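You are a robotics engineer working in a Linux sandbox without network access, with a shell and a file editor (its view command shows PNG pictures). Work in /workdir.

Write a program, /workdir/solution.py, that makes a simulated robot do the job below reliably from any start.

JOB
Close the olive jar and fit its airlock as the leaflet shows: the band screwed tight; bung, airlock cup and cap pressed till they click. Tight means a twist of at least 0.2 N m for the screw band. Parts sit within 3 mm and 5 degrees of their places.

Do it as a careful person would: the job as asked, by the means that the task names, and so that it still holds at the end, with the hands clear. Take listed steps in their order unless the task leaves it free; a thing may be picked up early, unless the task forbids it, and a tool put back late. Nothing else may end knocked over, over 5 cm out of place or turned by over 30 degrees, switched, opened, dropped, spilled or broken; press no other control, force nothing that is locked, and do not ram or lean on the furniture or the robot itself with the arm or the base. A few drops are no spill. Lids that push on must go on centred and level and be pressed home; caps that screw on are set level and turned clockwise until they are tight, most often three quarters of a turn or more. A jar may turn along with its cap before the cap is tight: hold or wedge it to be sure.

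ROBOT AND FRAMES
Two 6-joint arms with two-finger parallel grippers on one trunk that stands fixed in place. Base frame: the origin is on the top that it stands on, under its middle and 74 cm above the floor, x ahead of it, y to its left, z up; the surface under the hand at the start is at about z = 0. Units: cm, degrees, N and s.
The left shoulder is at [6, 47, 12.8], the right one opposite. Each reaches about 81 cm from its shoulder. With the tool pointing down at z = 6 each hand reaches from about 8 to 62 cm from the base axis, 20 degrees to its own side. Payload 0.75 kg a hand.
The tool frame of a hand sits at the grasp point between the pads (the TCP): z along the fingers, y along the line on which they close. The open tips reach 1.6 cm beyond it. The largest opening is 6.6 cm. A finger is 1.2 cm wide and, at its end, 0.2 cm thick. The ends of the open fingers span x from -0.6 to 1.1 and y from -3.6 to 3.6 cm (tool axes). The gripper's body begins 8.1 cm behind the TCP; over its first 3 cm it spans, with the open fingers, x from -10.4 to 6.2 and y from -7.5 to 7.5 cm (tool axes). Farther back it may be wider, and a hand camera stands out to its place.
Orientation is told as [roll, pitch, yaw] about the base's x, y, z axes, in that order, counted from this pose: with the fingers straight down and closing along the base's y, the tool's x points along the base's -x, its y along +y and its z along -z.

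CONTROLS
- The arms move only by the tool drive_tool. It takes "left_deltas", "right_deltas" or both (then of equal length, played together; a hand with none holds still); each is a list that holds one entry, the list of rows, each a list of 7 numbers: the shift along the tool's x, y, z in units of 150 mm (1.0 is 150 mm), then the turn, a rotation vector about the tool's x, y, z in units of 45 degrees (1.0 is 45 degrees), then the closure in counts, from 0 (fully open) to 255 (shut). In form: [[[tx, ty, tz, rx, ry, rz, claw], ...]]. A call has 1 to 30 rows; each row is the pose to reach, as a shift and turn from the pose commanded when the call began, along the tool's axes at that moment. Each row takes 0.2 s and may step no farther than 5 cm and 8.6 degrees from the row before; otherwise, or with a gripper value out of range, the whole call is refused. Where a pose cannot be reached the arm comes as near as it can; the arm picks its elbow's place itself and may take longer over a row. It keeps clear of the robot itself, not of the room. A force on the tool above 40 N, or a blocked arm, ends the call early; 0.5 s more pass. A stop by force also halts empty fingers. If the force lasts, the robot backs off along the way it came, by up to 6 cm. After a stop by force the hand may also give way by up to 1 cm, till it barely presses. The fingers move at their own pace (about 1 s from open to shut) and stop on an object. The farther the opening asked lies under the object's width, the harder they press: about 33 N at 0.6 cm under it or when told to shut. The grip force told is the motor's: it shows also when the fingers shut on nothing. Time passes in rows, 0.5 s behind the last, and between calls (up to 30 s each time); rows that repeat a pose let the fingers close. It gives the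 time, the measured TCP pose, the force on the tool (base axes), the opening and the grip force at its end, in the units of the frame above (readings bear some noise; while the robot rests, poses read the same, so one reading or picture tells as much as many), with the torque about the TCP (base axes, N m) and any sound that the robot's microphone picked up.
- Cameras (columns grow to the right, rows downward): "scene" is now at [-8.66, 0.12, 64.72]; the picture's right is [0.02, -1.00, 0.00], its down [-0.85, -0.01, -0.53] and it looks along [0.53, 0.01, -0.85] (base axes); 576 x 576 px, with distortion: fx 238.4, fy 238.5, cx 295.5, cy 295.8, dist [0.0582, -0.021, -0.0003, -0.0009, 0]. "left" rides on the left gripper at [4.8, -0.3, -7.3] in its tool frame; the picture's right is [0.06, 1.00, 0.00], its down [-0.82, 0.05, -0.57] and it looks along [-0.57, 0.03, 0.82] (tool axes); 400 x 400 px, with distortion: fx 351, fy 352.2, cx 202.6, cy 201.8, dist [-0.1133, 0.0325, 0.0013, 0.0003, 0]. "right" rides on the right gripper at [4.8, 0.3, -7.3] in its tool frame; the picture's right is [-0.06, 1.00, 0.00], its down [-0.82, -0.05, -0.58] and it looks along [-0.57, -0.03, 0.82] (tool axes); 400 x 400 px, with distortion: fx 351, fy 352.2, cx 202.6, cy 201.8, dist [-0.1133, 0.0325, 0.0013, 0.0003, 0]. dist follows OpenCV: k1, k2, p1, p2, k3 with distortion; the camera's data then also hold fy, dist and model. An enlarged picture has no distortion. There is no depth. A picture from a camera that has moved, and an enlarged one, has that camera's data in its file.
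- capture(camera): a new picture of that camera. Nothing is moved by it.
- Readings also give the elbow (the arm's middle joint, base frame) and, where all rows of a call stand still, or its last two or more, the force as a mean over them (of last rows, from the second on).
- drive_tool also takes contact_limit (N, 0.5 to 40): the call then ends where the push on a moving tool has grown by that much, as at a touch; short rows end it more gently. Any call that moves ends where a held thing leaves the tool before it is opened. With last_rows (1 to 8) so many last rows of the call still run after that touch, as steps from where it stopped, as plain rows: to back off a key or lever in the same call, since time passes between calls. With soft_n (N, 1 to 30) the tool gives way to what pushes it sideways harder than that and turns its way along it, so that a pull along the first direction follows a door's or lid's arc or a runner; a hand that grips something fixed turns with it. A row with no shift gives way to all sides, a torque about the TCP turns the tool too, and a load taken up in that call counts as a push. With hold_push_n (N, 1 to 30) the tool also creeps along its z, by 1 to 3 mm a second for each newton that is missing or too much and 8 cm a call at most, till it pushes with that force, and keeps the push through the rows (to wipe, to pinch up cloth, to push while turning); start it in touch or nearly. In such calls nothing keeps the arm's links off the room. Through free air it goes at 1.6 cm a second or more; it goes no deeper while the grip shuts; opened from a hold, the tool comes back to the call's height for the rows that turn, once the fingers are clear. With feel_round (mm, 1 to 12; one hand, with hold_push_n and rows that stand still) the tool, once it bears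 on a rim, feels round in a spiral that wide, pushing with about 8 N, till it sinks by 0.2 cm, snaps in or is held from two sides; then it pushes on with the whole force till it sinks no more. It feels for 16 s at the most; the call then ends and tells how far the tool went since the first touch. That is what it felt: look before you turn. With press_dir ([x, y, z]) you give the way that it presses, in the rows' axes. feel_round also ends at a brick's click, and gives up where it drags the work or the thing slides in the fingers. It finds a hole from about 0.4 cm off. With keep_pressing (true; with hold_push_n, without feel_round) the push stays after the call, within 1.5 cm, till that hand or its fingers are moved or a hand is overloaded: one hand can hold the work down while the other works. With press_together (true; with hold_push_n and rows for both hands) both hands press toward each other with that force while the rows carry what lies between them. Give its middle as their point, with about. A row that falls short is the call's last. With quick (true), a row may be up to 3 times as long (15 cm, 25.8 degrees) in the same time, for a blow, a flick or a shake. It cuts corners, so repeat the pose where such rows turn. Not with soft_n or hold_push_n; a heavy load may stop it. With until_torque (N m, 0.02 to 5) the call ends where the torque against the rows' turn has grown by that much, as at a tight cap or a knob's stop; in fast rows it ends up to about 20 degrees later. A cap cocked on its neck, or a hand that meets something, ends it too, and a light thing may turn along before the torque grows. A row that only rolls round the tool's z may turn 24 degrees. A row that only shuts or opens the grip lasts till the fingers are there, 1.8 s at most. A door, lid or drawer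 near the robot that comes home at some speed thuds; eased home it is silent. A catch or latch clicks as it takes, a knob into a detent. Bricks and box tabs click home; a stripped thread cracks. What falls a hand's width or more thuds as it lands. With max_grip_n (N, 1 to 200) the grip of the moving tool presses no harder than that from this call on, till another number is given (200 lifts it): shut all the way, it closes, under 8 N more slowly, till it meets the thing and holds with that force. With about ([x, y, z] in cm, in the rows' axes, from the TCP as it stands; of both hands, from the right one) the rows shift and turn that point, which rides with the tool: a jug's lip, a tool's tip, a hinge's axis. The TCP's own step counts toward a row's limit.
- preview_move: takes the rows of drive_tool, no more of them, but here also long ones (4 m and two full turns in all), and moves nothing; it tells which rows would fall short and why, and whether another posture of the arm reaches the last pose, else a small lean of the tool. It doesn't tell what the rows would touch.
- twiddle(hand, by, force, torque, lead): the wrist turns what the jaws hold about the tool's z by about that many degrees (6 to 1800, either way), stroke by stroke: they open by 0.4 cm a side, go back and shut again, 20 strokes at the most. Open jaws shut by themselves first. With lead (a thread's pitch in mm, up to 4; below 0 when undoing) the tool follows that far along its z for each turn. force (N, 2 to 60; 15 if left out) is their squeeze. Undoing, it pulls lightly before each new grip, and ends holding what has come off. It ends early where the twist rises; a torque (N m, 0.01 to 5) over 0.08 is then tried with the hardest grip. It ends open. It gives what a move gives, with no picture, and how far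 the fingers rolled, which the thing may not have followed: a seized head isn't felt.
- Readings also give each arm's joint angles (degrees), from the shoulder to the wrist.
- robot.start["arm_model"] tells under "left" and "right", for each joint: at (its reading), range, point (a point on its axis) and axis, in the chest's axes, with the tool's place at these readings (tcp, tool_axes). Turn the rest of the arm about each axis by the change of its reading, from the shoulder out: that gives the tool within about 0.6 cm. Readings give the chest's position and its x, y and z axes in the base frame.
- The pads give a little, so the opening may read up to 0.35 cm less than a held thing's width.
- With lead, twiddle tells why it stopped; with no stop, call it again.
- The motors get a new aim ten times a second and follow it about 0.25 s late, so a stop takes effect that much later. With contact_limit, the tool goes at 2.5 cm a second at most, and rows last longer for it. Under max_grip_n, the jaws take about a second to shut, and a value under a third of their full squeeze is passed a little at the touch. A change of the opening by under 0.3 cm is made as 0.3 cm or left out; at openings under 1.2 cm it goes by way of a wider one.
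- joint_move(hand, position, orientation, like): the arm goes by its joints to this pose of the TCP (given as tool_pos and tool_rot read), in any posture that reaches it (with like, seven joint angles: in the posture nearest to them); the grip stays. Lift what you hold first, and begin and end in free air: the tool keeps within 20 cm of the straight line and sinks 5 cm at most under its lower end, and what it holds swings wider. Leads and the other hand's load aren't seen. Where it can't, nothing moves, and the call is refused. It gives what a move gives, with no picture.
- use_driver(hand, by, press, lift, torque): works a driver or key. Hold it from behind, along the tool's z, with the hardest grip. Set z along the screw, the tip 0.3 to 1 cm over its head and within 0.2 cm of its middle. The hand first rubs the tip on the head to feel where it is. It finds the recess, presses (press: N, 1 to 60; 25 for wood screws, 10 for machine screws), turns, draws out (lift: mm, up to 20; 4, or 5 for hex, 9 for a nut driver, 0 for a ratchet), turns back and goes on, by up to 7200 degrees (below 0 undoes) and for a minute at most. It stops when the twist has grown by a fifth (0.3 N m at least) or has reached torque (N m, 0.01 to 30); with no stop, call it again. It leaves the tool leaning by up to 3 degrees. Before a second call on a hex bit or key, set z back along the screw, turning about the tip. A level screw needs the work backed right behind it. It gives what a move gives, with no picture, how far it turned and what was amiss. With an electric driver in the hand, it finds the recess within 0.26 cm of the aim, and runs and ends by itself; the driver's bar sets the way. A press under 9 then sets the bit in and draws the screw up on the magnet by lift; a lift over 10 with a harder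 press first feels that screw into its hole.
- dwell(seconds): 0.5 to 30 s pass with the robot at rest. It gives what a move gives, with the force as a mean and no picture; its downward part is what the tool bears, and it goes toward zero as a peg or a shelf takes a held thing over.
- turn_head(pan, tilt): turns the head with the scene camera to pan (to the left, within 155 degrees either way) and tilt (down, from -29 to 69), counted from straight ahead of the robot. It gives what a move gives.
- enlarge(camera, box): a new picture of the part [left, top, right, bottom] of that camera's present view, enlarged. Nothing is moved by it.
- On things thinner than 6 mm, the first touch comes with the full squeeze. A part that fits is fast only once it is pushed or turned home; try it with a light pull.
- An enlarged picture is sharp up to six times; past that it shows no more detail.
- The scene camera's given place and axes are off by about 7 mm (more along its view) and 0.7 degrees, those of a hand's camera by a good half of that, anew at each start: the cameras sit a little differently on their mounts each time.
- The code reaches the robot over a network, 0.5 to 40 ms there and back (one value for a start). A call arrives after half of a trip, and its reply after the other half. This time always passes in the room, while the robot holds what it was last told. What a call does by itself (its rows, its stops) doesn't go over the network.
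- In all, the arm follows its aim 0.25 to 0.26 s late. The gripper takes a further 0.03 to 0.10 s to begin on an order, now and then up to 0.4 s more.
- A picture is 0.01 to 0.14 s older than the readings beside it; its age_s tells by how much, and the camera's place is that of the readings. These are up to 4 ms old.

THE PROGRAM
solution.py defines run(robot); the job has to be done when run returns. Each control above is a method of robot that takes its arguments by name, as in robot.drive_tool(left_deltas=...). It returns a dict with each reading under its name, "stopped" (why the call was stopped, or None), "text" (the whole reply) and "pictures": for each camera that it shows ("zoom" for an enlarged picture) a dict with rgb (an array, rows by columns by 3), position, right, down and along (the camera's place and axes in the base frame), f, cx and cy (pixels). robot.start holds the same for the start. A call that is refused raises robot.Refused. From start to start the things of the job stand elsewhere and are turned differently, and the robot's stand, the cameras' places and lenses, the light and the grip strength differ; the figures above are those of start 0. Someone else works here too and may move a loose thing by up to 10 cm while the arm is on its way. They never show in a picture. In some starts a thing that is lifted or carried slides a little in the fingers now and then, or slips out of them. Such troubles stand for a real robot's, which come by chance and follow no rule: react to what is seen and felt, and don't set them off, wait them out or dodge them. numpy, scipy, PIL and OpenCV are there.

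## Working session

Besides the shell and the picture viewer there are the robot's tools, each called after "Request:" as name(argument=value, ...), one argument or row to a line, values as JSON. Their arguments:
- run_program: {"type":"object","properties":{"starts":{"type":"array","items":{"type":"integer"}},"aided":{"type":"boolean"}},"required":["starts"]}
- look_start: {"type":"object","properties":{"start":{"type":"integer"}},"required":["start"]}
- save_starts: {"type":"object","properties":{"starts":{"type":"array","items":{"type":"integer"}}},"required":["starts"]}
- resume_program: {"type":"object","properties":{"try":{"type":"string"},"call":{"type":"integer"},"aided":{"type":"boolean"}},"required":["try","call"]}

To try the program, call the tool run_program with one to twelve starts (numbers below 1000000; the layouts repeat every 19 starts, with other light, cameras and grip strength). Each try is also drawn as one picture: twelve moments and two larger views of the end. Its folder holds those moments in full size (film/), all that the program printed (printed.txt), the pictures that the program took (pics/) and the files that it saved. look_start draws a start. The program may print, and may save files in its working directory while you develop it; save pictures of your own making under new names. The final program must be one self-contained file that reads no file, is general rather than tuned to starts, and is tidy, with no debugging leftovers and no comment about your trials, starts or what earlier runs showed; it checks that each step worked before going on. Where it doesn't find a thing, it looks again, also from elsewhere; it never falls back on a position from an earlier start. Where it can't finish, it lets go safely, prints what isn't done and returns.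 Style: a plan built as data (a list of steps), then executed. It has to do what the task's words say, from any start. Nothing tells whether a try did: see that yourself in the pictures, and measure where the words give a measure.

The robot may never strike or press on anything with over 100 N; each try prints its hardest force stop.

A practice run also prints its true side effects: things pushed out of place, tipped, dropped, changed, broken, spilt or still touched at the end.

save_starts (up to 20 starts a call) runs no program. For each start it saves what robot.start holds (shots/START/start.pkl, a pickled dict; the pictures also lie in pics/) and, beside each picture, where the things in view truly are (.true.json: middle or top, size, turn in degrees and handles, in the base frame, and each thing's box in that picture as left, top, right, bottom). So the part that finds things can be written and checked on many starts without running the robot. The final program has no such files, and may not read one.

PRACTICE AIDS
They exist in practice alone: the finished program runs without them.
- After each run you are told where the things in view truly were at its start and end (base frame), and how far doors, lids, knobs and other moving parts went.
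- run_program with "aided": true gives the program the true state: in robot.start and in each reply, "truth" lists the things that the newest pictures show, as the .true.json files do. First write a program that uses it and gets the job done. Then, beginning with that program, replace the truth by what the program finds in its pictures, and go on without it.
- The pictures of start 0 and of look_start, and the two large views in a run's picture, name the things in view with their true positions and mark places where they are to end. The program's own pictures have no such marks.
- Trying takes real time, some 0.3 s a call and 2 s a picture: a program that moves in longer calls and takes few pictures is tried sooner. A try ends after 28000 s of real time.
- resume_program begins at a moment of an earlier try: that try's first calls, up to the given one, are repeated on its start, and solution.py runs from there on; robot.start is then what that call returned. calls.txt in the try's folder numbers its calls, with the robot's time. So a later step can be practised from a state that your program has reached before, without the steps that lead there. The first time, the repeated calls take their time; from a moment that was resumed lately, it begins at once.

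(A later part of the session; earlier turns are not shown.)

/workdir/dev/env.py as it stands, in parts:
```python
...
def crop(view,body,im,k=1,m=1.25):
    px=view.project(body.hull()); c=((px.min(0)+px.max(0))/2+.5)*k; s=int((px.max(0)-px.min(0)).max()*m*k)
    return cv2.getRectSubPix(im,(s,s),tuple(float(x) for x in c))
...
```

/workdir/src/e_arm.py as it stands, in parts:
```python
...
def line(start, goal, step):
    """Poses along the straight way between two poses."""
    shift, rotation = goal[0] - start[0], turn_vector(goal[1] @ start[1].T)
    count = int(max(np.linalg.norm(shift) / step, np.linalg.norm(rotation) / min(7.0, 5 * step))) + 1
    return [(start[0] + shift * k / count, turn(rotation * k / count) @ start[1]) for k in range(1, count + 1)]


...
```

Request:
run_program(
  starts=[512,513,514,515,516,517,518,519,520,521,522,523],
  aided=false,
)

```text
start 512: the program ran to its end; ended at 770 s after 397 calls; force stops 0; side effects: none; picture: runs/087_start512/film.png
truly, at the start (base frame, cm): olive jar middle [23.5, 8.9, 8.3], turned -70.0 degrees; stoneware weight middle [35.7, 3.2, 1.3], turned 142.0 degrees; rubber seal middle [24.8, 24.4, 0.4], turned 44.0 degrees; lid with a hole middle [20.5, 43.9, 1.1], turned 96.0 degrees; airlock float middle [50.3, -15.1, 1.7], turned 168.0 degrees; screw band middle [33.1, 35.6, 0.9], turned 3.0 degrees; rubber bung middle [14.9, -22.6, 1.3], turned 126.0 degrees; airlock cup middle [35.6, 19.1, 1.8], turned 167.0 degrees; airlock cap middle [43.4, -16.1, 0.6], turned 16.0 degrees; airlock holder middle [30.5, -6.0, 1.1], turned -90.0 degrees; leaflet middle [55.3, 41.2, 13.3], turned -81.0 degrees
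truly, at the end (base frame, cm): olive jar middle [23.5, 9.0, 8.3], turned -70.0 degrees; lid with a hole middle [23.5, 9.1, 17.2], turned 172.0 degrees; screw band middle [23.5, 9.0, 16.2], turned 138.0 degrees; rubber bung middle [23.5, 9.1, 18.4], turned -92.0 degrees; airlock cup middle [23.5, 9.1, 21.4], turned 121.0 degrees; airlock cap middle [23.5, 9.1, 24.6], turned 75.0 degrees; leaflet middle [55.3, 41.2, 13.3], turned -81.0 degrees
put weight: the weight is not where it was expected
done

start 513: the program ran to its end; ended at 922 s after 471 calls; force stops 0; side effects: none; picture: runs/087_start513/film.png
truly, at the start (base frame, cm): olive jar middle [35.8, -1.9, 8.3], turned -153.0 degrees; stoneware weight middle [14.0, -5.2, 1.3], turned -83.0 degrees; rubber seal middle [15.7, 34.1, 0.4], turned 129.0 degrees; lid with a hole middle [28.9, 13.7, 1.1], turned -144.0 degrees; airlock float middle [21.8, 1.8, 1.7], turned -37.0 degrees; screw band middle [36.6, 23.0, 0.9], turned -67.0 degrees; rubber bung middle [25.8, -24.7, 1.3], turned -91.0 degrees; airlock cup middle [19.2, -13.6, 1.8], turned -100.0 degrees; airlock cap middle [26.1, -31.2, 0.6], turned 84.0 degrees; airlock holder middle [30.5, -16.0, 1.1], turned -90.0 degrees; leaflet middle [55.2, 33.4, 13.3], turned -97.0 degrees
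truly, at the end (base frame, cm): olive jar middle [31.1, -1.6, 8.3], turned -165.0 degrees; stoneware weight middle [31.0, -1.4, 14.4], turned -118.0 degrees; lid with a hole middle [31.1, -1.5, 17.2], turned -140.0 degrees; screw band middle [31.1, -1.6, 16.2], turned -14.0 degrees; rubber bung middle [31.1, -1.5, 18.4], turned -92.0 degrees; airlock cup middle [31.1, -1.5, 21.4], turned -112.0 degrees; airlock cap middle [31.1, -1.5, 24.6], turned 132.0 degrees; leaflet middle [55.2, 33.4, 13.3], turned -97.0 degrees; airlock holder middle [30.5, -16.0, 1.1], turned -90.0 degrees
put float: there is no free way for the right arm
done

start 514: the program ran to its end; ended at 763 s after 412 calls; force stops 0; side effects: none; picture: runs/087_start514/film.png
truly, at the start (base frame, cm): olive jar middle [28.0, 5.3, 8.3], turned -153.0 degrees; stoneware weight middle [41.1, 17.2, 1.3], turned -14.0 degrees; rubber seal middle [14.6, 14.7, 0.4], turned 10.0 degrees; lid with a hole middle [20.1, 35.6, 1.1], turned -76.0 degrees; airlock float middle [31.3, -20.0, 1.7], turned 24.0 degrees; screw band middle [35.9, 27.4, 0.9], turned -48.0 degrees; rubber bung middle [16.6, -4.5, 1.3], turned 22.0 degrees; airlock cup middle [42.1, -32.5, 1.8], turned -156.0 degrees; airlock cap middle [40.7, 1.5, 0.6], turned 9.0 degrees; airlock holder middle [35.5, -11.0, 1.1], turned -90.0 degrees; leaflet middle [56.6, 26.9, 13.3], turned -90.0 degrees
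truly, at the end (base frame, cm): olive jar middle [27.4, 5.8, 8.3], turned -161.0 degrees; stoneware weight middle [27.4, 6.0, 14.4], turned 8.0 degrees; lid with a hole middle [27.5, 5.8, 17.2], turned 119.0 degrees; screw band middle [27.4, 5.8, 16.2], turned 84.0 degrees; rubber bung middle [27.5, 5.8, 18.4], turned -92.0 degrees; airlock cup middle [27.5, 5.8, 21.4], turned -112.0 degrees; airlock cap middle [27.5, 5.8, 24.6], turned -58.0 degrees; leaflet middle [56.6, 26.9, 13.3], turned -90.0 degrees
done

start 515: the program ran to its end; ended at 1062 s after 542 calls; force stops 0; side effects: none; picture: runs/087_start515/film.png
truly, at the start (base frame, cm): olive jar middle [28.8, -4.4, 8.3], turned -92.0 degrees; stoneware weight middle [10.5, 6.9, 1.3], turned 84.0 degrees; rubber seal middle [19.1, 23.4, 0.4], turned -59.0 degrees; lid with a hole middle [43.6, 2.6, 1.1], turned 43.0 degrees; airlock float middle [29.1, -16.4, 1.7], turned -14.0 degrees; screw band middle [32.6, 16.7, 0.9], turned 0.0 degrees; rubber bung middle [46.8, -14.0, 1.3], turned 47.0 degrees; airlock cup middle [21.3, 5.3, 1.8], turned -85.0 degrees; airlock cap middle [17.5, -9.9, 0.6], turned 17.0 degrees; airlock holder middle [35.5, -21.0, 1.1], turned -90.0 degrees; leaflet middle [61.9, 25.5, 13.3], turned -89.0 degrees
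truly, at the end (base frame, cm): olive jar middle [34.2, -10.5, 8.3], turned -101.0 degrees; stoneware weight middle [34.0, -10.4, 14.4], turned 57.0 degrees; lid with a hole middle [34.1, -10.5, 17.2], turned 153.0 degrees; screw band middle [34.2, -10.5, 16.2], turned -120.0 degrees; rubber bung middle [34.1, -10.5, 18.4], turned -11.0 degrees; airlock cup middle [34.1, -10.5, 21.4], turned -141.0 degrees; airlock cap middle [34.1, -10.5, 24.6], turned -3.0 degrees; airlock holder middle [35.5, -21.0, 1.1], turned -90.0 degrees
put weight: the place of the weight is not to be seen
done

start 516: the program ran to its end; ended at 807 s after 431 calls; force stops 0; side effects: none; picture: runs/087_start516/film.png
truly, at the start (base frame, cm): olive jar middle [30.0, 2.2, 8.3], turned 95.0 degrees; stoneware weight middle [27.4, 18.5, 1.3], turned -40.0 degrees; rubber seal middle [18.6, 24.5, 0.4], turned 110.0 degrees; lid with a hole middle [10.9, 8.9, 1.1], turned 177.0 degrees; airlock float middle [17.8, 3.7, 1.7], turned -43.0 degrees; screw band middle [22.5, 35.8, 0.9], turned -10.0 degrees; rubber bung middle [23.0, -27.5, 1.3], turned 99.0 degrees; airlock cup middle [7.6, -15.1, 1.8], turned 94.0 degrees; airlock cap middle [23.4, -20.8, 0.6], turned -115.0 degrees; airlock holder middle [20.5, -11.0, 1.1], turned -90.0 degrees; leaflet middle [47.2, 36.7, 13.3], turned -103.0 degrees
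truly, at the end (base frame, cm): olive jar middle [29.9, 2.2, 8.3], turned 95.0 degrees; stoneware weight middle [30.0, 2.2, 14.4], turned -49.0 degrees; lid with a hole middle [29.9, 2.1, 17.2], turned -164.0 degrees; airlock float middle [29.8, 2.1, 22.1], turned -48.0 degrees; screw band middle [29.9, 2.2, 16.2], turned 134.0 degrees; rubber bung middle [29.9, 2.1, 18.4], turned 123.0 degrees; airlock cup middle [29.9, 2.1, 21.4], turned -111.0 degrees; airlock cap middle [29.9, 2.1, 24.6], turned -103.0 degrees; leaflet middle [47.2, 36.7, 13.3], turned -103.0 degrees
done

start 517: the program ran to its end; ended at 888 s after 468 calls; force stops 0; side effects: none; picture: runs/087_start517/film.png
truly, at the start (base frame, cm): olive jar middle [24.5, 10.4, 8.3], turned 9.0 degrees; stoneware weight middle [24.0, 27.7, 1.3], turned 175.0 degrees; rubber seal middle [9.1, 25.2, 0.4], turned -80.0 degrees; lid with a hole middle [38.2, 8.8, 1.1], turned 15.0 degrees; airlock float middle [13.2, -20.2, 1.7], turned -71.0 degrees; screw band middle [28.1, 36.6, 0.9], turned 87.0 degrees; rubber bung middle [15.6, -10.1, 1.3], turned 3.0 degrees; airlock cup middle [35.4, -18.6, 1.8], turned -22.0 degrees; airlock cap middle [23.2, -32.5, 0.6], turned 102.0 degrees; airlock holder middle [30.5, -6.0, 1.1], turned -90.0 degrees; leaflet middle [56.2, 28.3, 13.3], turned -91.0 degrees
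truly, at the end (base frame, cm): olive jar middle [24.4, 10.5, 8.3], turned 7.0 degrees; lid with a hole middle [24.5, 10.6, 17.2], turned -78.0 degrees; screw band middle [24.4, 10.5, 16.2], turned -139.0 degrees; rubber bung middle [24.5, 10.6, 18.4], turned 8.0 degrees; airlock cup middle [24.5, 10.6, 21.4], turned -108.0 degrees; airlock cap middle [24.5, 10.6, 24.6], turned 157.0 degrees; leaflet middle [56.2, 28.3, 13.3], turned -91.0 degrees
done

start 518: the program ran to its end; ended at 983 s after 528 calls; force stops 0; side effects: none; picture: runs/087_start518/film.png
truly, at the start (base frame, cm): olive jar middle [16.9, 6.6, 8.3], turned -31.0 degrees; stoneware weight middle [40.6, 13.2, 1.3], turned 30.0 degrees; rubber seal middle [20.3, 27.2, 0.4], turned 82.0 degrees; lid with a hole middle [43.3, -3.9, 1.1], turned -56.0 degrees; airlock float middle [22.7, -12.2, 1.7], turned -126.0 degrees; screw band middle [39.2, 32.7, 0.9], turned 96.0 degrees; rubber bung middle [25.5, -5.7, 1.3], turned 70.0 degrees; airlock cup middle [3.8, -15.4, 1.8], turned 140.0 degrees; airlock cap middle [43.4, -22.5, 0.6], turned 39.0 degrees; airlock holder middle [30.5, -16.0, 1.1], turned -90.0 degrees; leaflet middle [61.4, 16.5, 13.3], turned -82.0 degrees
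truly, at the end (base frame, cm): olive jar middle [16.7, 6.7, 8.3], turned -34.0 degrees; stoneware weight middle [16.6, 6.7, 14.4], turned -3.0 degrees; lid with a hole middle [16.7, 6.6, 17.2], turned -28.0 degrees; screw band middle [16.7, 6.7, 16.2], turned -122.0 degrees; airlock cup middle [16.7, 6.6, 21.4], turned -80.0 degrees; airlock cap middle [16.7, 6.6, 24.6], turned 79.0 degrees; airlock holder middle [30.5, -16.0, 1.1], turned -90.0 degrees
put lid: the lid is not where it was expected
done

start 519: the program ran to its end; ended at 810 s after 439 calls; force stops 0; side effects: none; picture: runs/087_start519/film.png
truly, at the start (base frame, cm): olive jar middle [23.5, 3.2, 8.3], turned -113.0 degrees; stoneware weight middle [42.1, 39.9, 1.3], turned -113.0 degrees; rubber seal middle [11.3, 26.7, 0.4], turned -106.0 degrees; lid with a hole middle [32.7, 18.8, 1.1], turned 166.0 degrees; airlock float middle [41.6, -31.8, 1.7], turned -125.0 degrees; screw band middle [32.8, 35.4, 0.9], turned 73.0 degrees; rubber bung middle [11.9, 10.2, 1.3], turned -87.0 degrees; airlock cup middle [43.9, -12.2, 1.8], turned -148.0 degrees; airlock cap middle [38.1, -1.0, 0.6], turned -75.0 degrees; airlock holder middle [35.5, -11.0, 1.1], turned -90.0 degrees; leaflet middle [63.7, 22.3, 13.3], turned -81.0 degrees
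truly, at the end (base frame, cm): olive jar middle [23.6, 3.4, 8.3], turned -112.0 degrees; stoneware weight middle [23.5, 3.3, 14.4], turned -136.0 degrees; lid with a hole middle [23.5, 3.4, 17.2], turned 158.0 degrees; screw band middle [23.6, 3.4, 16.2], turned -152.0 degrees; rubber bung middle [23.5, 3.4, 18.4], turned -92.0 degrees; airlock cup middle [23.5, 3.4, 21.4], turned -136.0 degrees; airlock cap middle [23.5, 3.4, 24.6], turned -130.0 degrees; airlock holder middle [35.5, -11.0, 1.1], turned -90.0 degrees
done

start 520: the program ran to its end; ended at 994 s after 498 calls; force stops 0; side effects: none; picture: runs/087_start520/film.png
truly, at the start (base frame, cm): olive jar middle [40.8, 3.8, 8.3], turned -9.0 degrees; stoneware weight middle [11.8, 16.8, 1.3], turned -127.0 degrees; rubber seal middle [29.3, 24.9, 0.4], turned 34.0 degrees; lid with a hole middle [33.9, 16.0, 1.1], turned 100.0 degrees; airlock float middle [39.1, -27.2, 1.7], turned 174.0 degrees; screw band middle [43.1, 31.6, 0.9], turned -55.0 degrees; rubber bung middle [25.8, -26.7, 1.3], turned 147.0 degrees; airlock cup middle [13.2, -20.2, 1.8], turned 118.0 degrees; airlock cap middle [14.7, -2.7, 0.6], turned -83.0 degrees; airlock holder middle [35.5, -11.0, 1.1], turned -90.0 degrees; leaflet middle [62.9, 25.3, 13.3], turned -98.0 degrees
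truly, at the end (base frame, cm): olive jar middle [37.9, 6.6, 8.3], turned -6.0 degrees; stoneware weight middle [38.0, 6.6, 14.4], turned -97.0 degrees; rubber seal middle [37.8, 6.7, 16.3], turned 36.0 degrees; lid with a hole middle [37.8, 6.7, 17.2], turned -114.0 degrees; screw band middle [37.9, 6.6, 16.2], turned -55.0 degrees; rubber bung middle [37.8, 6.7, 18.4], turned 20.0 degrees; airlock cup middle [37.8, 6.7, 21.4], turned -123.0 degrees; airlock cap middle [37.8, 6.7, 24.6], turned -34.0 degrees; leaflet middle [62.9, 25.3, 13.3], turned -98.0 degrees
screw band: the left arm does not reach its goal
put cap: the cap does not lie in its place
done

start 521: the program ran to its end; ended at 1024 s after 527 calls; force stops 0; side effects: none; picture: runs/087_start521/film.png
truly, at the start (base frame, cm): olive jar middle [27.6, -8.0, 8.3], turned -98.0 degrees; stoneware weight middle [12.9, 2.6, 1.3], turned 97.0 degrees; rubber seal middle [38.6, 0.2, 0.4], turned -93.0 degrees; lid with a hole middle [14.3, 29.9, 1.1], turned -12.0 degrees; airlock float middle [26.2, -34.2, 1.7], turned 27.0 degrees; screw band middle [38.4, 15.5, 0.9], turned 5.0 degrees; rubber bung middle [37.5, -32.8, 1.3], turned 27.0 degrees; airlock cup middle [45.3, -8.3, 1.8], turned 167.0 degrees; airlock cap middle [18.8, -21.5, 0.6], turned -34.0 degrees; airlock holder middle [35.5, -21.0, 1.1], turned -90.0 degrees
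truly, at the end (base frame, cm): olive jar middle [27.4, -8.0, 8.3], turned -98.0 degrees; stoneware weight middle [27.3, -8.2, 14.4], turned 21.0 degrees; lid with a hole middle [27.3, -8.0, 17.2], turned -147.0 degrees; screw band middle [27.4, -8.0, 16.2], turned -84.0 degrees; rubber bung middle [27.3, -8.0, 18.4], turned 59.0 degrees; airlock cup middle [27.3, -8.0, 21.4], turned 145.0 degrees; airlock cap middle [27.3, -8.0, 24.6], turned -33.0 degrees; airlock holder middle [35.5, -21.0, 1.1], turned -90.0 degrees
done

start 522: the program ran to its end; ended at 878 s after 489 calls; force stops 0; side effects: none; picture: runs/087_start522/film.png
truly, at the start (base frame, cm): olive jar middle [30.5, 10.1, 8.3], turned 68.0 degrees; stoneware weight middle [7.1, 28.4, 1.3], turned -146.0 degrees; rubber seal middle [37.9, 44.1, 0.4], turned 174.0 degrees; lid with a hole middle [36.5, 34.4, 1.1], turned -101.0 degrees; airlock float middle [41.1, 2.3, 1.7], turned 166.0 degrees; screw band middle [21.3, 31.8, 0.9], turned -154.0 degrees; rubber bung middle [37.6, 21.2, 1.3], turned -176.0 degrees; airlock cup middle [19.3, -6.1, 1.8], turned 166.0 degrees; airlock cap middle [30.0, -27.1, 0.6], turned -9.0 degrees; airlock holder middle [30.5, -6.0, 1.1], turned -90.0 degrees; leaflet middle [59.9, 38.6, 13.3], turned -97.0 degrees
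truly, at the end (base frame, cm): olive jar middle [29.9, 10.5, 8.3], turned 60.0 degrees; stoneware weight middle [29.8, 10.6, 14.4], turned -120.0 degrees; rubber seal middle [29.9, 10.6, 16.3], turned 115.0 degrees; lid with a hole middle [30.0, 10.6, 17.2], turned -164.0 degrees; screw band middle [29.9, 10.5, 16.2], turned -8.0 degrees; rubber bung middle [30.0, 10.6, 18.4], turned -167.0 degrees; airlock cup middle [30.0, 10.6, 21.4], turned -125.0 degrees; airlock cap middle [30.0, 10.6, 24.6], turned 44.0 degrees; leaflet middle [59.9, 38.6, 13.3], turned -97.0 degrees
done

start 523: the program ran to its end; ended at 688 s after 369 calls; force stops 0; side effects: none; picture: runs/087_start523/film.png
truly, at the start (base frame, cm): olive jar middle [19.6, -4.5, 8.3], turned -38.0 degrees; stoneware weight middle [31.6, 6.3, 1.3], turned 93.0 degrees; rubber seal middle [37.8, -15.9, 0.4], turned 16.0 degrees; lid with a hole middle [7.3, -18.0, 1.1], turned 111.0 degrees; airlock float middle [32.7, -35.2, 1.7], turned 36.0 degrees; screw band middle [20.4, 24.1, 0.9], turned -84.0 degrees; rubber bung middle [13.8, -28.1, 1.3], turned -131.0 degrees; airlock cup middle [1.8, -32.0, 1.8], turned -53.0 degrees; airlock cap middle [24.1, -30.6, 0.6], turned 20.0 degrees; leaflet middle [53.0, 23.1, 13.3], turned -83.0 degrees; airlock holder middle [25.5, -21.0, 1.1], turned -90.0 degrees
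truly, at the end (base frame, cm): olive jar middle [19.5, -4.5, 8.3], turned -38.0 degrees; lid with a hole middle [19.5, -4.4, 17.2], turned 98.0 degrees; screw band middle [19.5, -4.5, 16.2], turned -73.0 degrees; rubber bung middle [19.5, -4.4, 18.4], turned 95.0 degrees; airlock cup middle [19.5, -4.4, 21.4], turned -116.0 degrees; airlock cap middle [19.5, -4.4, 24.6], turned 51.0 degrees; airlock holder middle [25.5, -21.0, 1.1], turned -90.0 degrees; leaflet middle [53.0, 23.1, 13.3], turned -83.0 degrees
done
```

```bash
cd /workdir; ls runs/087_start515; for s in 513 515 520; do echo "== $s"; cat runs/087_start$s/printed.txt; done; cat dev/fin.sh; head -5 runs/087_start515/calls.txt; ls runs/087_start515/film runs/087_start515/pics | head -40
```

```text
calls.txt
film
film.png
pics
printed.txt
solution.py
== 513
put float: there is no free way for the right arm
done
== 515
put weight: the place of the weight is not to be seen
done
== 520
screw band: the left arm does not reach its goal
put cap: the cap does not lie in its place
done
#!/bin/bash
# last true state of each part, clicks and screw strokes
for d in /workdir/runs/$1_*; do echo "== $(basename $d) snaps $(grep -c 'snap' $d/log.txt) strokes $(grep -c STROKE $d/log.txt) thuds $(grep -c thud $d/log.txt) crack $(grep -c crack $d/log.txt)"
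grep TRUE $d/log.txt | sed 's/.*TRUE //' | tr ';' '\n' | sed 's/^ *//' | awk '{l[$1]=$0} END{for(k in l) if(k!="JAR") printf "%s | ", l[k]; print ""}' | tr -s ' '; done
1 3.4 s drive_tool
2 6.0 s drive_tool
3 6.0 s capture
4 6.1 s enlarge
5 6.2 s enlarge
runs/087_start515/film:
00_0s.png
01_50s.png
02_75s.png
03_131s.png
04_194s.png
05_269s.png
06_342s.png
07_489s.png
08_672s.png
09_833s.png
10_936s.png
11_1062s.png

runs/087_start515/pics:
000_left.json
000_left.png
000_right.json
000_right.png
000_scene.json
000_scene.png
004_scene.json
004_scene.png
005_zoom.json
005_zoom.png
006_zoom.json
006_zoom.png
007_zoom.json
007_zoom.png
008_left.json
008_left.png
010_right.json
010_right.png
013_zoom.json
013_zoom.png
015_zoom.json
015_zoom.png
018_zoom.json
018_zoom.png
022_zoom.json
```

View /workdir/runs/087_start515/film.png

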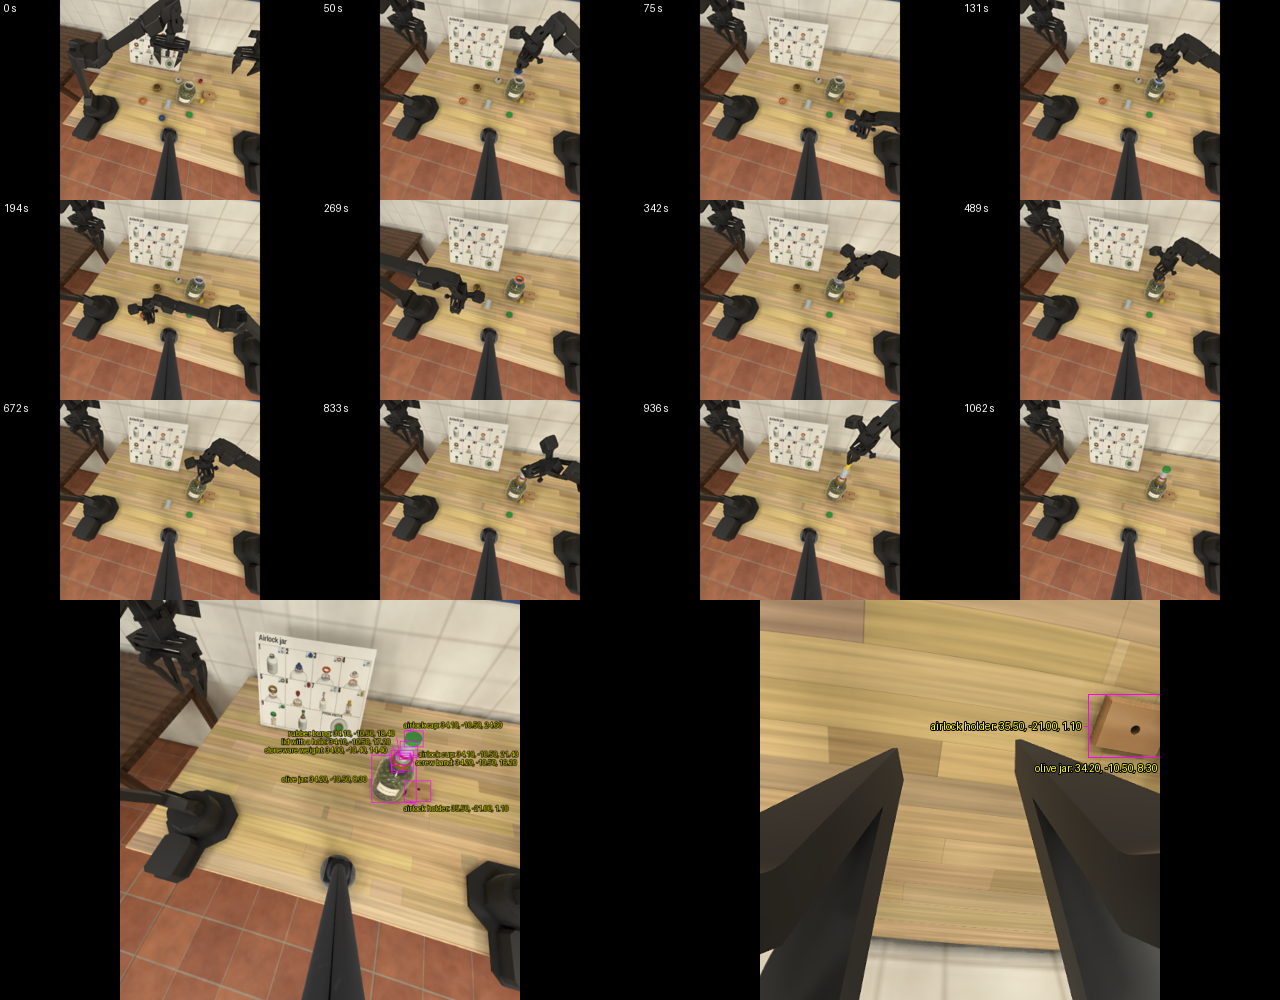

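View /workdir/runs/087_start520/film.png

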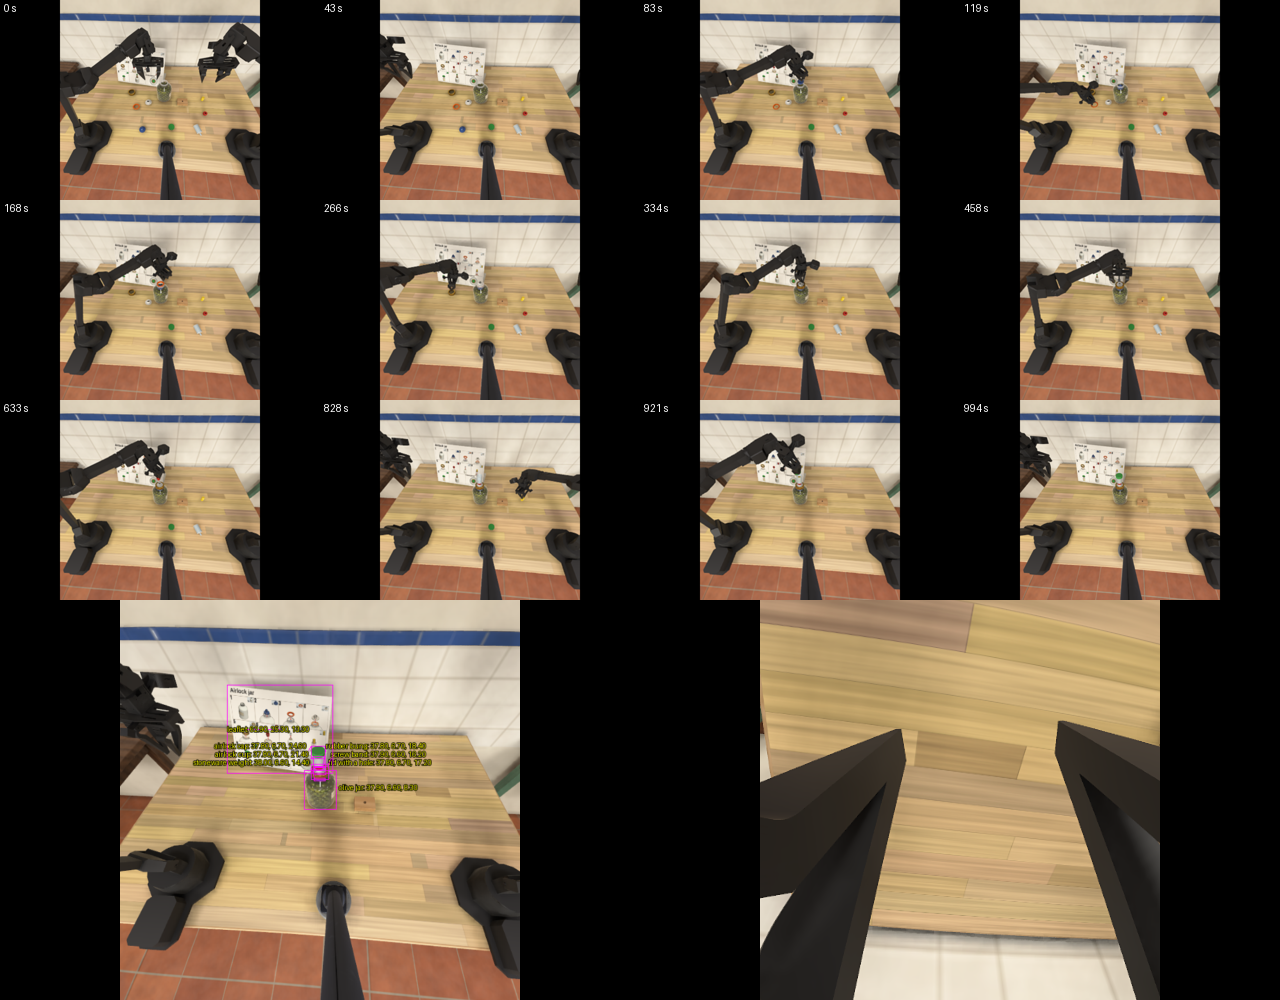

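View /workdir/runs/087_start513/film.png

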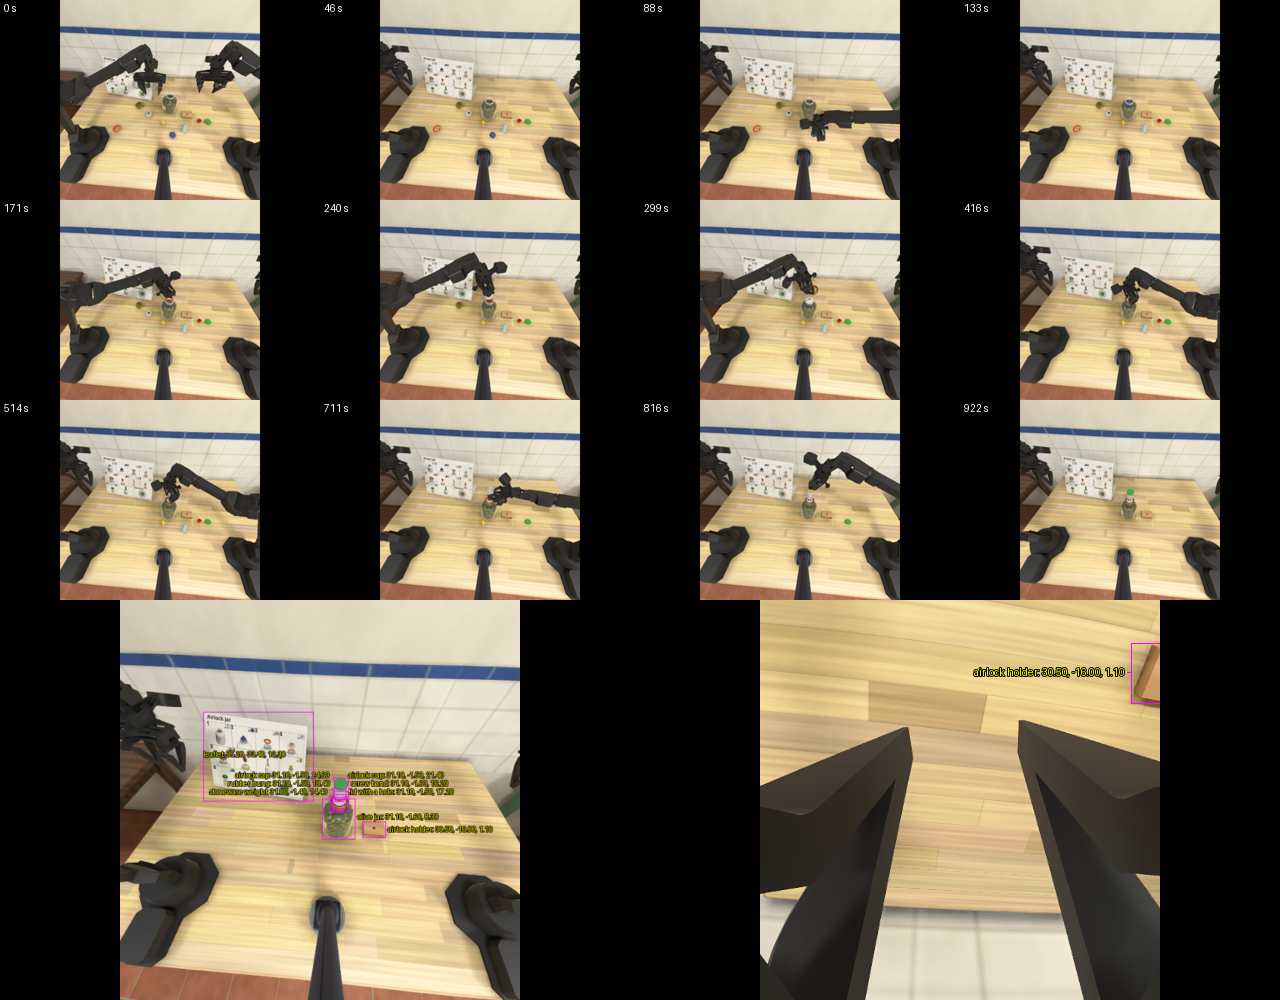

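```bash
cd /workdir && python3 - <<'E'
from PIL import Image, ImageDraw
import glob
rows=[]
for s in (513,515,520):
    fs=sorted(glob.glob(f'runs/087_start{s}/film/*.png'))
    ims=[]
    for f in (fs[0],fs[1],fs[2],fs[-1]):
        im=Image.open(f).convert('RGB'); w,h=im.size
        im=im.crop((int(w*.3),int(h*.25),int(w*.8),int(h*.7))).resize((380,342))
        d=ImageDraw.Draw(im); d.text((4,4),f"{s} {f.split('/')[-1]}",fill='red')
        d.line((190,0,190,342),fill='cyan'); d.line((0,171,380,171),fill='cyan')
        ims.append(im)
    rows.append(ims)
M=Image.new('RGB',(380*4,342*3))
for r,ims in enumerate(rows):
    for c,im in enumerate(ims): M.paste(im,(c*380,r*342))
M.save('/tmp/jarmove087.png')
E
cat src/h_job.py | sed -n 1,330p
```

```text
# ---------------------------------------------------------------- the job

IN_VIEW = np.array([-1.0, 0.0, 7.5])    # where in the tool's frame an empty hand has what it looks at
TILTS = range(-40, 51, 5)               # how far the tool can lean just above the table
PLACE_LIMIT = 0.27                      # how far from its place a part may end
STROKE, SCREW_PUSH, SCREW_TORQUE, THREAD = 100.0, 10.0, 0.28, 450.0
JAR_RANGE = 53.5                        # how far from a shoulder the jar may stand for a hand to work upright on it
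TROUBLES, KNOCKS = 24, 6                # after so many of either the job is given up


def backed(pose, distance):
    """The pose drawn back along the line of sight of the hand's camera."""
    return pose[0] - distance * pose[1] @ (-0.57, 0.0, 0.82), pose[1]


def stack_height(names):
    """How high the jar stands with those parts on it."""
    return max([SHAPES["jar"].height] + [PARTS[name].top for name in names])


def resting(body, slant):
    """The body set on the table at a slant, under where it is."""
    laid = Body(body.parts, SHAPES[body.name].foot_height(slant) * UP, slanted(slant, bearing(body.axis)))
    return laid.moved(flat(body.middle - laid.middle))


class Job:
    def __init__(self, robot):
        self.link = Link(robot)
        self.hands = self.link.hands
        self.room = Room(self.hands)
        self.hold = None                # how the part in hand is held
        self.clicks = {}                # for each part brought to the jar: the clicks that had been heard till then
        self.descents, self.searches = 0, 0     # counted so that no two go the same way
        self.pushed = False             # whether the jar has been slid nearer; then a cm more is allowed it
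        self.turned = 0.0               # how far the band has been turned
        self.sightings = {}             # where each hand last saw the jar, for their readings differ
        self.offsets = {}               # how far each seated part is off the axis of what it sits on

    @property
    def jar(self):
        return self.room.things["jar"]

    def seat(self, part):
        return Body(((part.name, 0.0),), self.jar.at(part.seat))

    def stack(self, *names, proud=0.0):
        """The named things as they stand on the jar, the last of them so much above its seat."""
        feet = [(PARTS[name].seat if name in PARTS else 0.0) + proud * (name == names[-1]) for name in names]
        return Body(tuple(zip(names, feet)), self.jar.pos)

    def nearest(self, point):
        return sorted(self.hands, key=lambda hand: np.linalg.norm(hand.shoulder - point))

    def remoteness(self, point):
        return min(sideways(hand.shoulder - point) for hand in self.hands)

    # -- choosing hands and grasps

    def grasp(self, hand, part, body, pitch, rise=5.0, spare=3.0, margin=0.0, suit=lambda axes: True):
        """The best tool axes that suit for holding the part at a pitch where the body is, or None."""
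        best, most = None, -np.inf
        first = bearing(body.axis if sideways(body.axis) > 0.02 else body.pos - hand.shoulder)
        for azimuth in first + np.arange(0, 360, 180 if sideways(body.axis) > 0.4 else 15):
            axes = body.frame() @ tool_axes(azimuth, pitch)
            poses = [part.pose(body, axes, clear) for clear in (0.0, rise / 2, rise)]
            if any(hand.inverse(*pose, spare + hand.caution) is None for pose in poses[::-2]):
                continue
            joints = hand.inverse(*poses[0])
            touched = (part.name, None if body.loose else "jar")
            free = min(self.room.clearance(hand, pose, part.gape(body), touched, margin=margin) for pose in poses)
            merit = min(free, 4.0) - 0.005 * abs(joints[5]) - 0.02 * abs(joints[3])
            if free > SAFE and merit > most and suit(axes):
                best, most = axes, merit
        return best

    def lookouts(self, hand, part, axes, margin=0.0):
        """Free poses near the jar from which the camera sees the jar's top past the held part."""
        x, y, z = part.past
        for at in ((x, y, z), (x, -y, z + 1.0), (x + 1.0, y / 2 + 2.0, z - 2.0), (x + 1.0, -y / 2 - 2.0, z - 2.0)):
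            pose = hand.reaching(self.jar.at(self.room.stack_top), axes, at)
            if self.room.clearance(hand, pose, part.width, load=hand.load, margin=margin) > SAFE:
                yield pose

    def ways_to_seat(self, part):
        """Hands, pitches and tool axes with which the part can be set in its place, the best first.

        Ways that stretch an arm count only where there are no others."""
        def way(hand, pitch, spare):
            return hand, pitch, self.grasp(hand, part, self.seat(part), pitch, part.entry - part.seat + 2.0, spare,
                                           suit=lambda axes: any(self.lookouts(hand, part, axes, 0.5)))

        for spare in (4.0, 3.0, 2.0, 1.0, 0.0):
            ways = [way(hand, pitch, spare) for pitch in part.pitches for hand in self.nearest(self.jar.pos)]
            if ways := [found for found in ways if found[2] is not None]:
                return ways
        raise Trouble(f"no hand can reach the place of the {part.name}")

    def free_spots(self, body, slant):
        """Ways to set the body on the table at a slant, clear of everything, the roomiest first."""
        grid = np.array([(x, y, 0.0) for x in range(9, 47, 3) for y in range(-36, 37, 3)])
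        gaps = self.room.gaps(grid, [body.name])
        merit = np.minimum(gaps, 13.0) - 0.04 * np.linalg.norm(grid - body.middle, axis=1)
        for spot in grid[[i for i in np.argsort(-merit) if gaps[i] > 5.5]]:
            for azimuth in range(0, 360, 30 if slant else 360):
                yield resting(replace(body, axis=slanted(90.0, azimuth)), slant).moved_to(spot)

    def way_down(self, part, body, holders, takers=()):
        """How one of the holders, as (hand, pitch), can set the body down: as nearly as usual as may be, and where
        one of the takers can grasp it."""
        usual = SHAPES[part.name].rests[0]
        for slant in sorted(range(0, 181, 5), key=lambda degrees: abs(degrees - usual - 1)):
            able = [(hand, pitch) for hand, pitch in holders
                    if any(TILTS[0] <= (pitch + side * slant + 180) % 360 - 180 <= TILTS[-1] for side in (1, -1))]
            for spot in self.free_spots(body, slant) if able else ():
                grasps = (self.grasp(hand, part, spot, pitch, spare=4.5, margin=1.0) for hand, pitch in takers)
                if not takers or any(axes is not None for axes in grasps):
                    for hand, pitch in able[:8]:
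                        axes = self.grasp(hand, part, spot, pitch)
                        if axes is not None:
                            return hand, pitch, spot, axes
            if able and takers:
                break
        raise Trouble(f"no hand can bring the {part.name} to a better place")

    def ways_to_lift(self, body, margin):
        """For each hand and pitch with which the body can be taken as it lies: the tool axes."""
        hold = PARTS[body.name].suiting(body)
        pitches = dict.fromkeys((tilt + side * round(body.slant) + 180) % 360 - 180
                                for tilt in sorted(TILTS, key=abs) for side in (1, -1))
        grasps = {(hand, pitch): self.grasp(hand, hold, body, pitch, margin=margin)
                  for pitch in pitches for hand in self.hands}
        return {holder: axes for holder, axes in grasps.items() if axes is not None}

    def way_to_screw(self, part):
        """The hand and the tool axes at the start of a stroke, tilted and turned aside as little as may be."""
        seat = self.seat(part).moved(part.short * UP)
        for tilt, aside in sorted(product(range(0, 45, 2), range(-90, 91, 30)), key=lambda w: w[0] + 0.1 * abs(w[1])):
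            for hand in self.nearest(seat.pos):
                middle = bearing(seat.pos - hand.shoulder) + aside
                stroke = [tool_axes(middle + share * STROKE, tilt) for share in (0.5, 0.0, -0.5)]
                poses = [part.pose(seat, axes, clear) for axes in stroke for clear in (0.0, 3.0)]
                if all(hand.inverse(*pose, 2.3 + hand.caution / 2) is not None
                       and self.room.clearance(hand, pose, touched=["jar"]) > SAFE for pose in poses):
                    return hand, stroke[0]
        raise Trouble(f"no hand can turn the {part.name}")

    def way_to_push(self, margin):
        """A hand, its poses and the goal for a push low on the glass that brings the jar nearer, or None.

        The outer face of an open finger pushes; it looks a little forward, for the finger is a wedge."""
        def cost(way):
            crowding = max(radius + 4.5 - rest.gaps(here + way[None])[0], 0.0)
            length = max(0.1 * sideways(way), 0.6 * sideways(way) - 2.0)
            return max(self.remoteness(here + way), JAR_RANGE - 2.2) + length + 0.4 * crowding

        here, radius, rest = flat(self.jar.pos), SHAPES["glass"].radius, copy(self.room)
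        rest.things = {name: body for name, body in self.room.things.items() if name != "jar"}
        least = min(radius + 1.0, rest.gaps(here[None])[0] - 0.3)
        ways = [far * heading(azimuth) for far in range(3, 14) for azimuth in range(0, 360, 10)]
        ways = [way for way in ways if self.remoteness(here + way) < self.remoteness(here) - 1.0
                and rest.gaps(np.linspace(here, here + way, 8)).min() > least]
        for way, hand, side, tilt in product(sorted(ways, key=cost), self.hands, (1, -1), (60, 70)):
            axes = tool_axes(bearing(way) - 72.0 * side, tilt)
            touch = here - radius * unit(way) + 6.0 * UP - axes @ (0.0, 4.2 * side, -0.9)
            poses = [(touch + far * unit(way), axes) for far in np.linspace(-3.0, sideways(way) + 0.3, 4)]
            if all(hand.inverse(*pose, 2.5) is not None and rest.clearance(hand, pose, margin=margin) > SAFE
                   for pose in poses):
                return hand, poses, here + way
        return None

    # -- getting about

    def travel(self, hand, goal):
        for other in self.hands:
            if other is not hand:
                self.park(other)
        high = hand.reaching(goal[0] + 2.0 * UP, goal[1])
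        hand.play(self.room.route(hand, high) + line(high, (goal[0], high[1]), 0.8))

    def park(self, hand):
        if not hand.parked:
            hand.play(self.room.route(hand, hand.home))

    # -- looking

    def head_charts(self, places):
        """Charts of the whole table and of the parts of it round the places."""
        whole = View(self.link.picture("scene"))
        whole.white = table_white(whole)
        boxes = [frame_round(whole.project([(x, y, 0.0)]), whole.size, 200) for x, y in places]
        return [Chart(whole)] + [Chart(View(self.link.picture("scene", box), whole.white)) for box in boxes]

    def hand_charts(self, places):
        """Charts of the table round the places, one after the other, as a hand sees it from high above."""
        for place in (np.array([x, y, 0.0]) for x, y in places):
            hand = self.nearest(place)[0]
            way, poses = flat(place - hand.shoulder), []
            for out in np.clip(sideways(way) - np.array([2.0, 9.0, 16.0]), 22.0, 42.0):
                tilt = np.degrees(np.arctan2(sideways(way) - out + 5.0, 35.0)) - 17.0
                poses.append((flat(hand.shoulder) + out * unit(way) + 30.0 * UP, tool_axes(bearing(way), tilt)))
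            hand.claw = 0.0
            self.travel(hand, max(poses, key=lambda pose: min(self.room.clearance(hand, pose), 2 * SAFE)))
            yield Chart(hand.view())

    def survey(self):
        """Chart the table from the head: the jar, the things in the way and the parts that lie loose."""
        for hand in self.hands:
            self.park(hand)
        whole, *near = self.head_charts([(24.0, y) for y in (0.0, 28.0, -28.0)])
        known = [flat(self.jar.pos)] if self.room.things else []
        nearby = [place + far * heading(a) for place in known for far in (4.5, 9.0) for a in range(0, 360, 40)]
        from_above = (([chart], known) for chart in self.hand_charts([(25, 0), (40, 10), (40, -10)]))
        for charts, places in chain([([whole, *near], known), ([whole], nearby)], from_above):
            jars = [jar for chart in charts for jar in chart.jars(places) if self.room.on_table(jar.pos, 6.0)]
            if jars:
                break
        else:
            raise Trouble("the jar is not to be seen")
        jar = max(jars, key=lambda body: body.support)
        self.sightings = {hand: pos for hand, pos in self.sightings.items() if sideways(pos - jar.pos) < 2.5}
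        holders = [column for chart in near for column in chart.holder() if self.room.on_table(column, 2.0)]
        self.room.fixtures = np.reshape(whole.leaflet() + holders, (-1, 4))
        self.room.things = {"jar": jar}
        self.room.things.update(sorted_out([body for chart in near for body in chart.parts(PARTS, self.room)]))

    def find(self, name):
        """Where the part lies; if that is not known, the head looks to the table's ends and the hands all over it.

        What turns up in such a search is charted once more from above."""
        def charts():
            yield from self.head_charts([*product((6, 48), (30, -30)), (30, 58), (30, -58)])[1:]
            self.searches += 1
            places = np.array([1.4 * self.jar.pos[:2], *product((14, 42), (12, -12, 30, -30))])
            yield from self.hand_charts(places + 3.0 * heading(137.5 * self.searches)[:2])

        for chart in charts() if name not in self.room.things else ():
            seen = chart.parts(ORDER[ORDER.index(name):], self.room)
            self.room.things = {**sorted_out(seen), **self.room.things}
            if name in self.room.things:
                above = next(self.hand_charts([self.room.things[name].middle[:2]]))
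                self.room.things.update(sorted_out(above.parts([name], self.room)))
                break
        if name not in self.room.things:
            self.room.in_vain.clear()
            raise Trouble(f"the {name} is nowhere to be seen")
        return self.room.things[name]

    @staticmethod
    def sight(hand, body, reach, lean):
        """Measure a body near where it is expected, and what the hand holds, in one picture; gives body and view."""
        points = [spread(body.hull(), 0.8 * reach + 0.2)] + ([spread(hand.held.hull(), 0.5)] if hand.load else [])
        view = hand.view(np.vstack(points))
        held = [hand.refit_load(view)] if hand.load else []
        seen = fit(view, body, reach, min(0.6 * reach, 1.0), lean, held)
        if body.name == "jar" and reach >= 1.0:
            seen = off_thread(view, seen, lean, held)
        elif len(body.parts) > 1 and lean > 1.0 and seen.support < 0.7:
            guesses = [body.moved(0.0, turn(4.0 * heading(a)), body.at(body.span[1])) for a in range(0, 360, 90)]
            other = max((fit(view, guess, reach, 0.6, lean, held) for guess in guesses), key=lambda found: found.credit)
            seen = other if other.credit > seen.credit + 0.15 else seen
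        return seen, view

    def note_jar(self, hand, stack):
        """Take the jar's place from a sighting of what is stacked on it, and the tool's lean from its axis."""
        self.jar.pos = self.sightings[hand] = hand.level(stack).pos
        return replace(stack, pos=self.jar.pos, axis=UP)

    def recognise(self, hand, body):
        """A part as a first close look shows it, which may be elsewhere or the other way round than was thought."""
        seen, view = self.sight(hand, body, 3.0, 4.0 if body.loose and not body.upset else 5.0)
        if seen.lying:
            hinge = unit(np.cross(UP, seen.axis))
            guesses = [seen.moved(0.0, turn(end * UP) @ turn(dip * hinge)) for end in (0, 180) for dip in (0, 7, -7)]
            seen = max((fit(view, guess, 2.5, 0.7, 4.0) for guess in guesses),
                       key=lambda found: found.credit + 3.0 * fill(view, found) + 0.09 * found.axis @ seen.axis)
        elif body.loose and (seen.support < 0.75 or seen.detail < 0.5):
            seen = second_guess(view, seen)
        if not body.loose and seen.support < 0.75:
            guesses = [seen.moved(step) for step in spread(np.zeros(3), 0.8)]
            seen = max([seen] + [fit(view, guess, 1.5, 1.0, 5.0) for guess in guesses], key=lambda found: found.credit)
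        if body.loose and (seen.support < 0.75 or seen.detail < 0.5):
            charted = Chart(hand.view()).parts([body.name], self.room)
            sightings = [(seen, view)] + [self.sight(hand, other, 1.5, 4.0) for other in charted]
            seen = max(sightings, key=lambda s: s[0].credit + fill(s[1], s[0]) + 0.1 * (s[0] is seen))[0]
        return confirmed(seen, 0.55)

    def hover(self, hand, body, pose_over, within):
        """Look and move until the hand waits at its pose over the body; gives the body as last seen."""
        for reach in (1.2, 0.6, 0.6, 0.6):
            hand.settle(*pose_over(body), within / 2)
            body = confirmed(self.sight(hand, body, reach, 1.0)[0])
            if sideways(pose_over(body)[0] - hand.pos) < within:
                break
        return body

    def gauge(self, hand, part):
        """The part as it is on the jar, how far that is from its seat and how far from upright.

        A held part that should be well under its seat has slid up between the fingers.  What it sits on is measured
        in the same picture, if that shows well; a part that then seems to be under its seat is nearer than it seems."""
        if hand.load and (sunk := self.seat(part).pos[2] - hand.held.pos[2]) > 0.5:
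            hand.held = hand.held.moved((sunk + part.short) * UP)
        body, stack = hand.held or self.seat(part), self.stack(*part.sits_on)
        view = hand.view(np.vstack([spread(body.hull(), 0.8 if hand.load else 1.5), spread(stack.hull(), 0.5)]))
        if hand.load:
            body = hand.refit_load(view, [stack])
        else:
            raised = body.moved((part.entry - part.seat) * UP)
            guesses = [body, raised] + [raised.moved(0.0, turn(20.0 * heading(a))) for a in range(0, 360, 90)]
            body = best_fit(view, guesses, 0.8, 12.0, [stack])
            body.support *= fill(view, body, [stack]) > 0.4
        seen = fit(view, stack, 0.5, 0.3, 0.5, [body])
        if seen.support > 0.7 and fill(view, seen, [body]) > 0.7:
            stack, ray = seen, body.middle - view.eye
            body = body.moved(ray * max(stack.at(part.seat)[2] - body.pos[2], 0.0) / min(ray[2], -1.0))
        return body, body.pos - stack.at(part.seat), angle(body.axis, stack.axis)

    def come_over(self, part):
        """Have an empty hand look down on a part's place on the jar from close by."""
        hand = min(self.hands, key=lambda near: np.linalg.norm(near.pos - self.jar.at(part.top)))
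        if hand.axes[2, 2] < -0.8 and np.linalg.norm(hand.pos - self.jar.at(part.top)) < 10.0:
            hand.stroke(*hand.pose)
            return hand
        hand = self.nearest(self.jar.pos)[0]
        self.jar.pos, height = self.sightings.get(hand, self.jar.pos), max(part.top, self.room.stack_top)
        axes = hand.reaching(self.jar.at(height + 8.0), tool_axes(bearing(self.jar.pos - hand.shoulder), 15.0))[1]
        self.travel(hand, hand.reaching(self.jar.at(height), axes, IN_VIEW))
```

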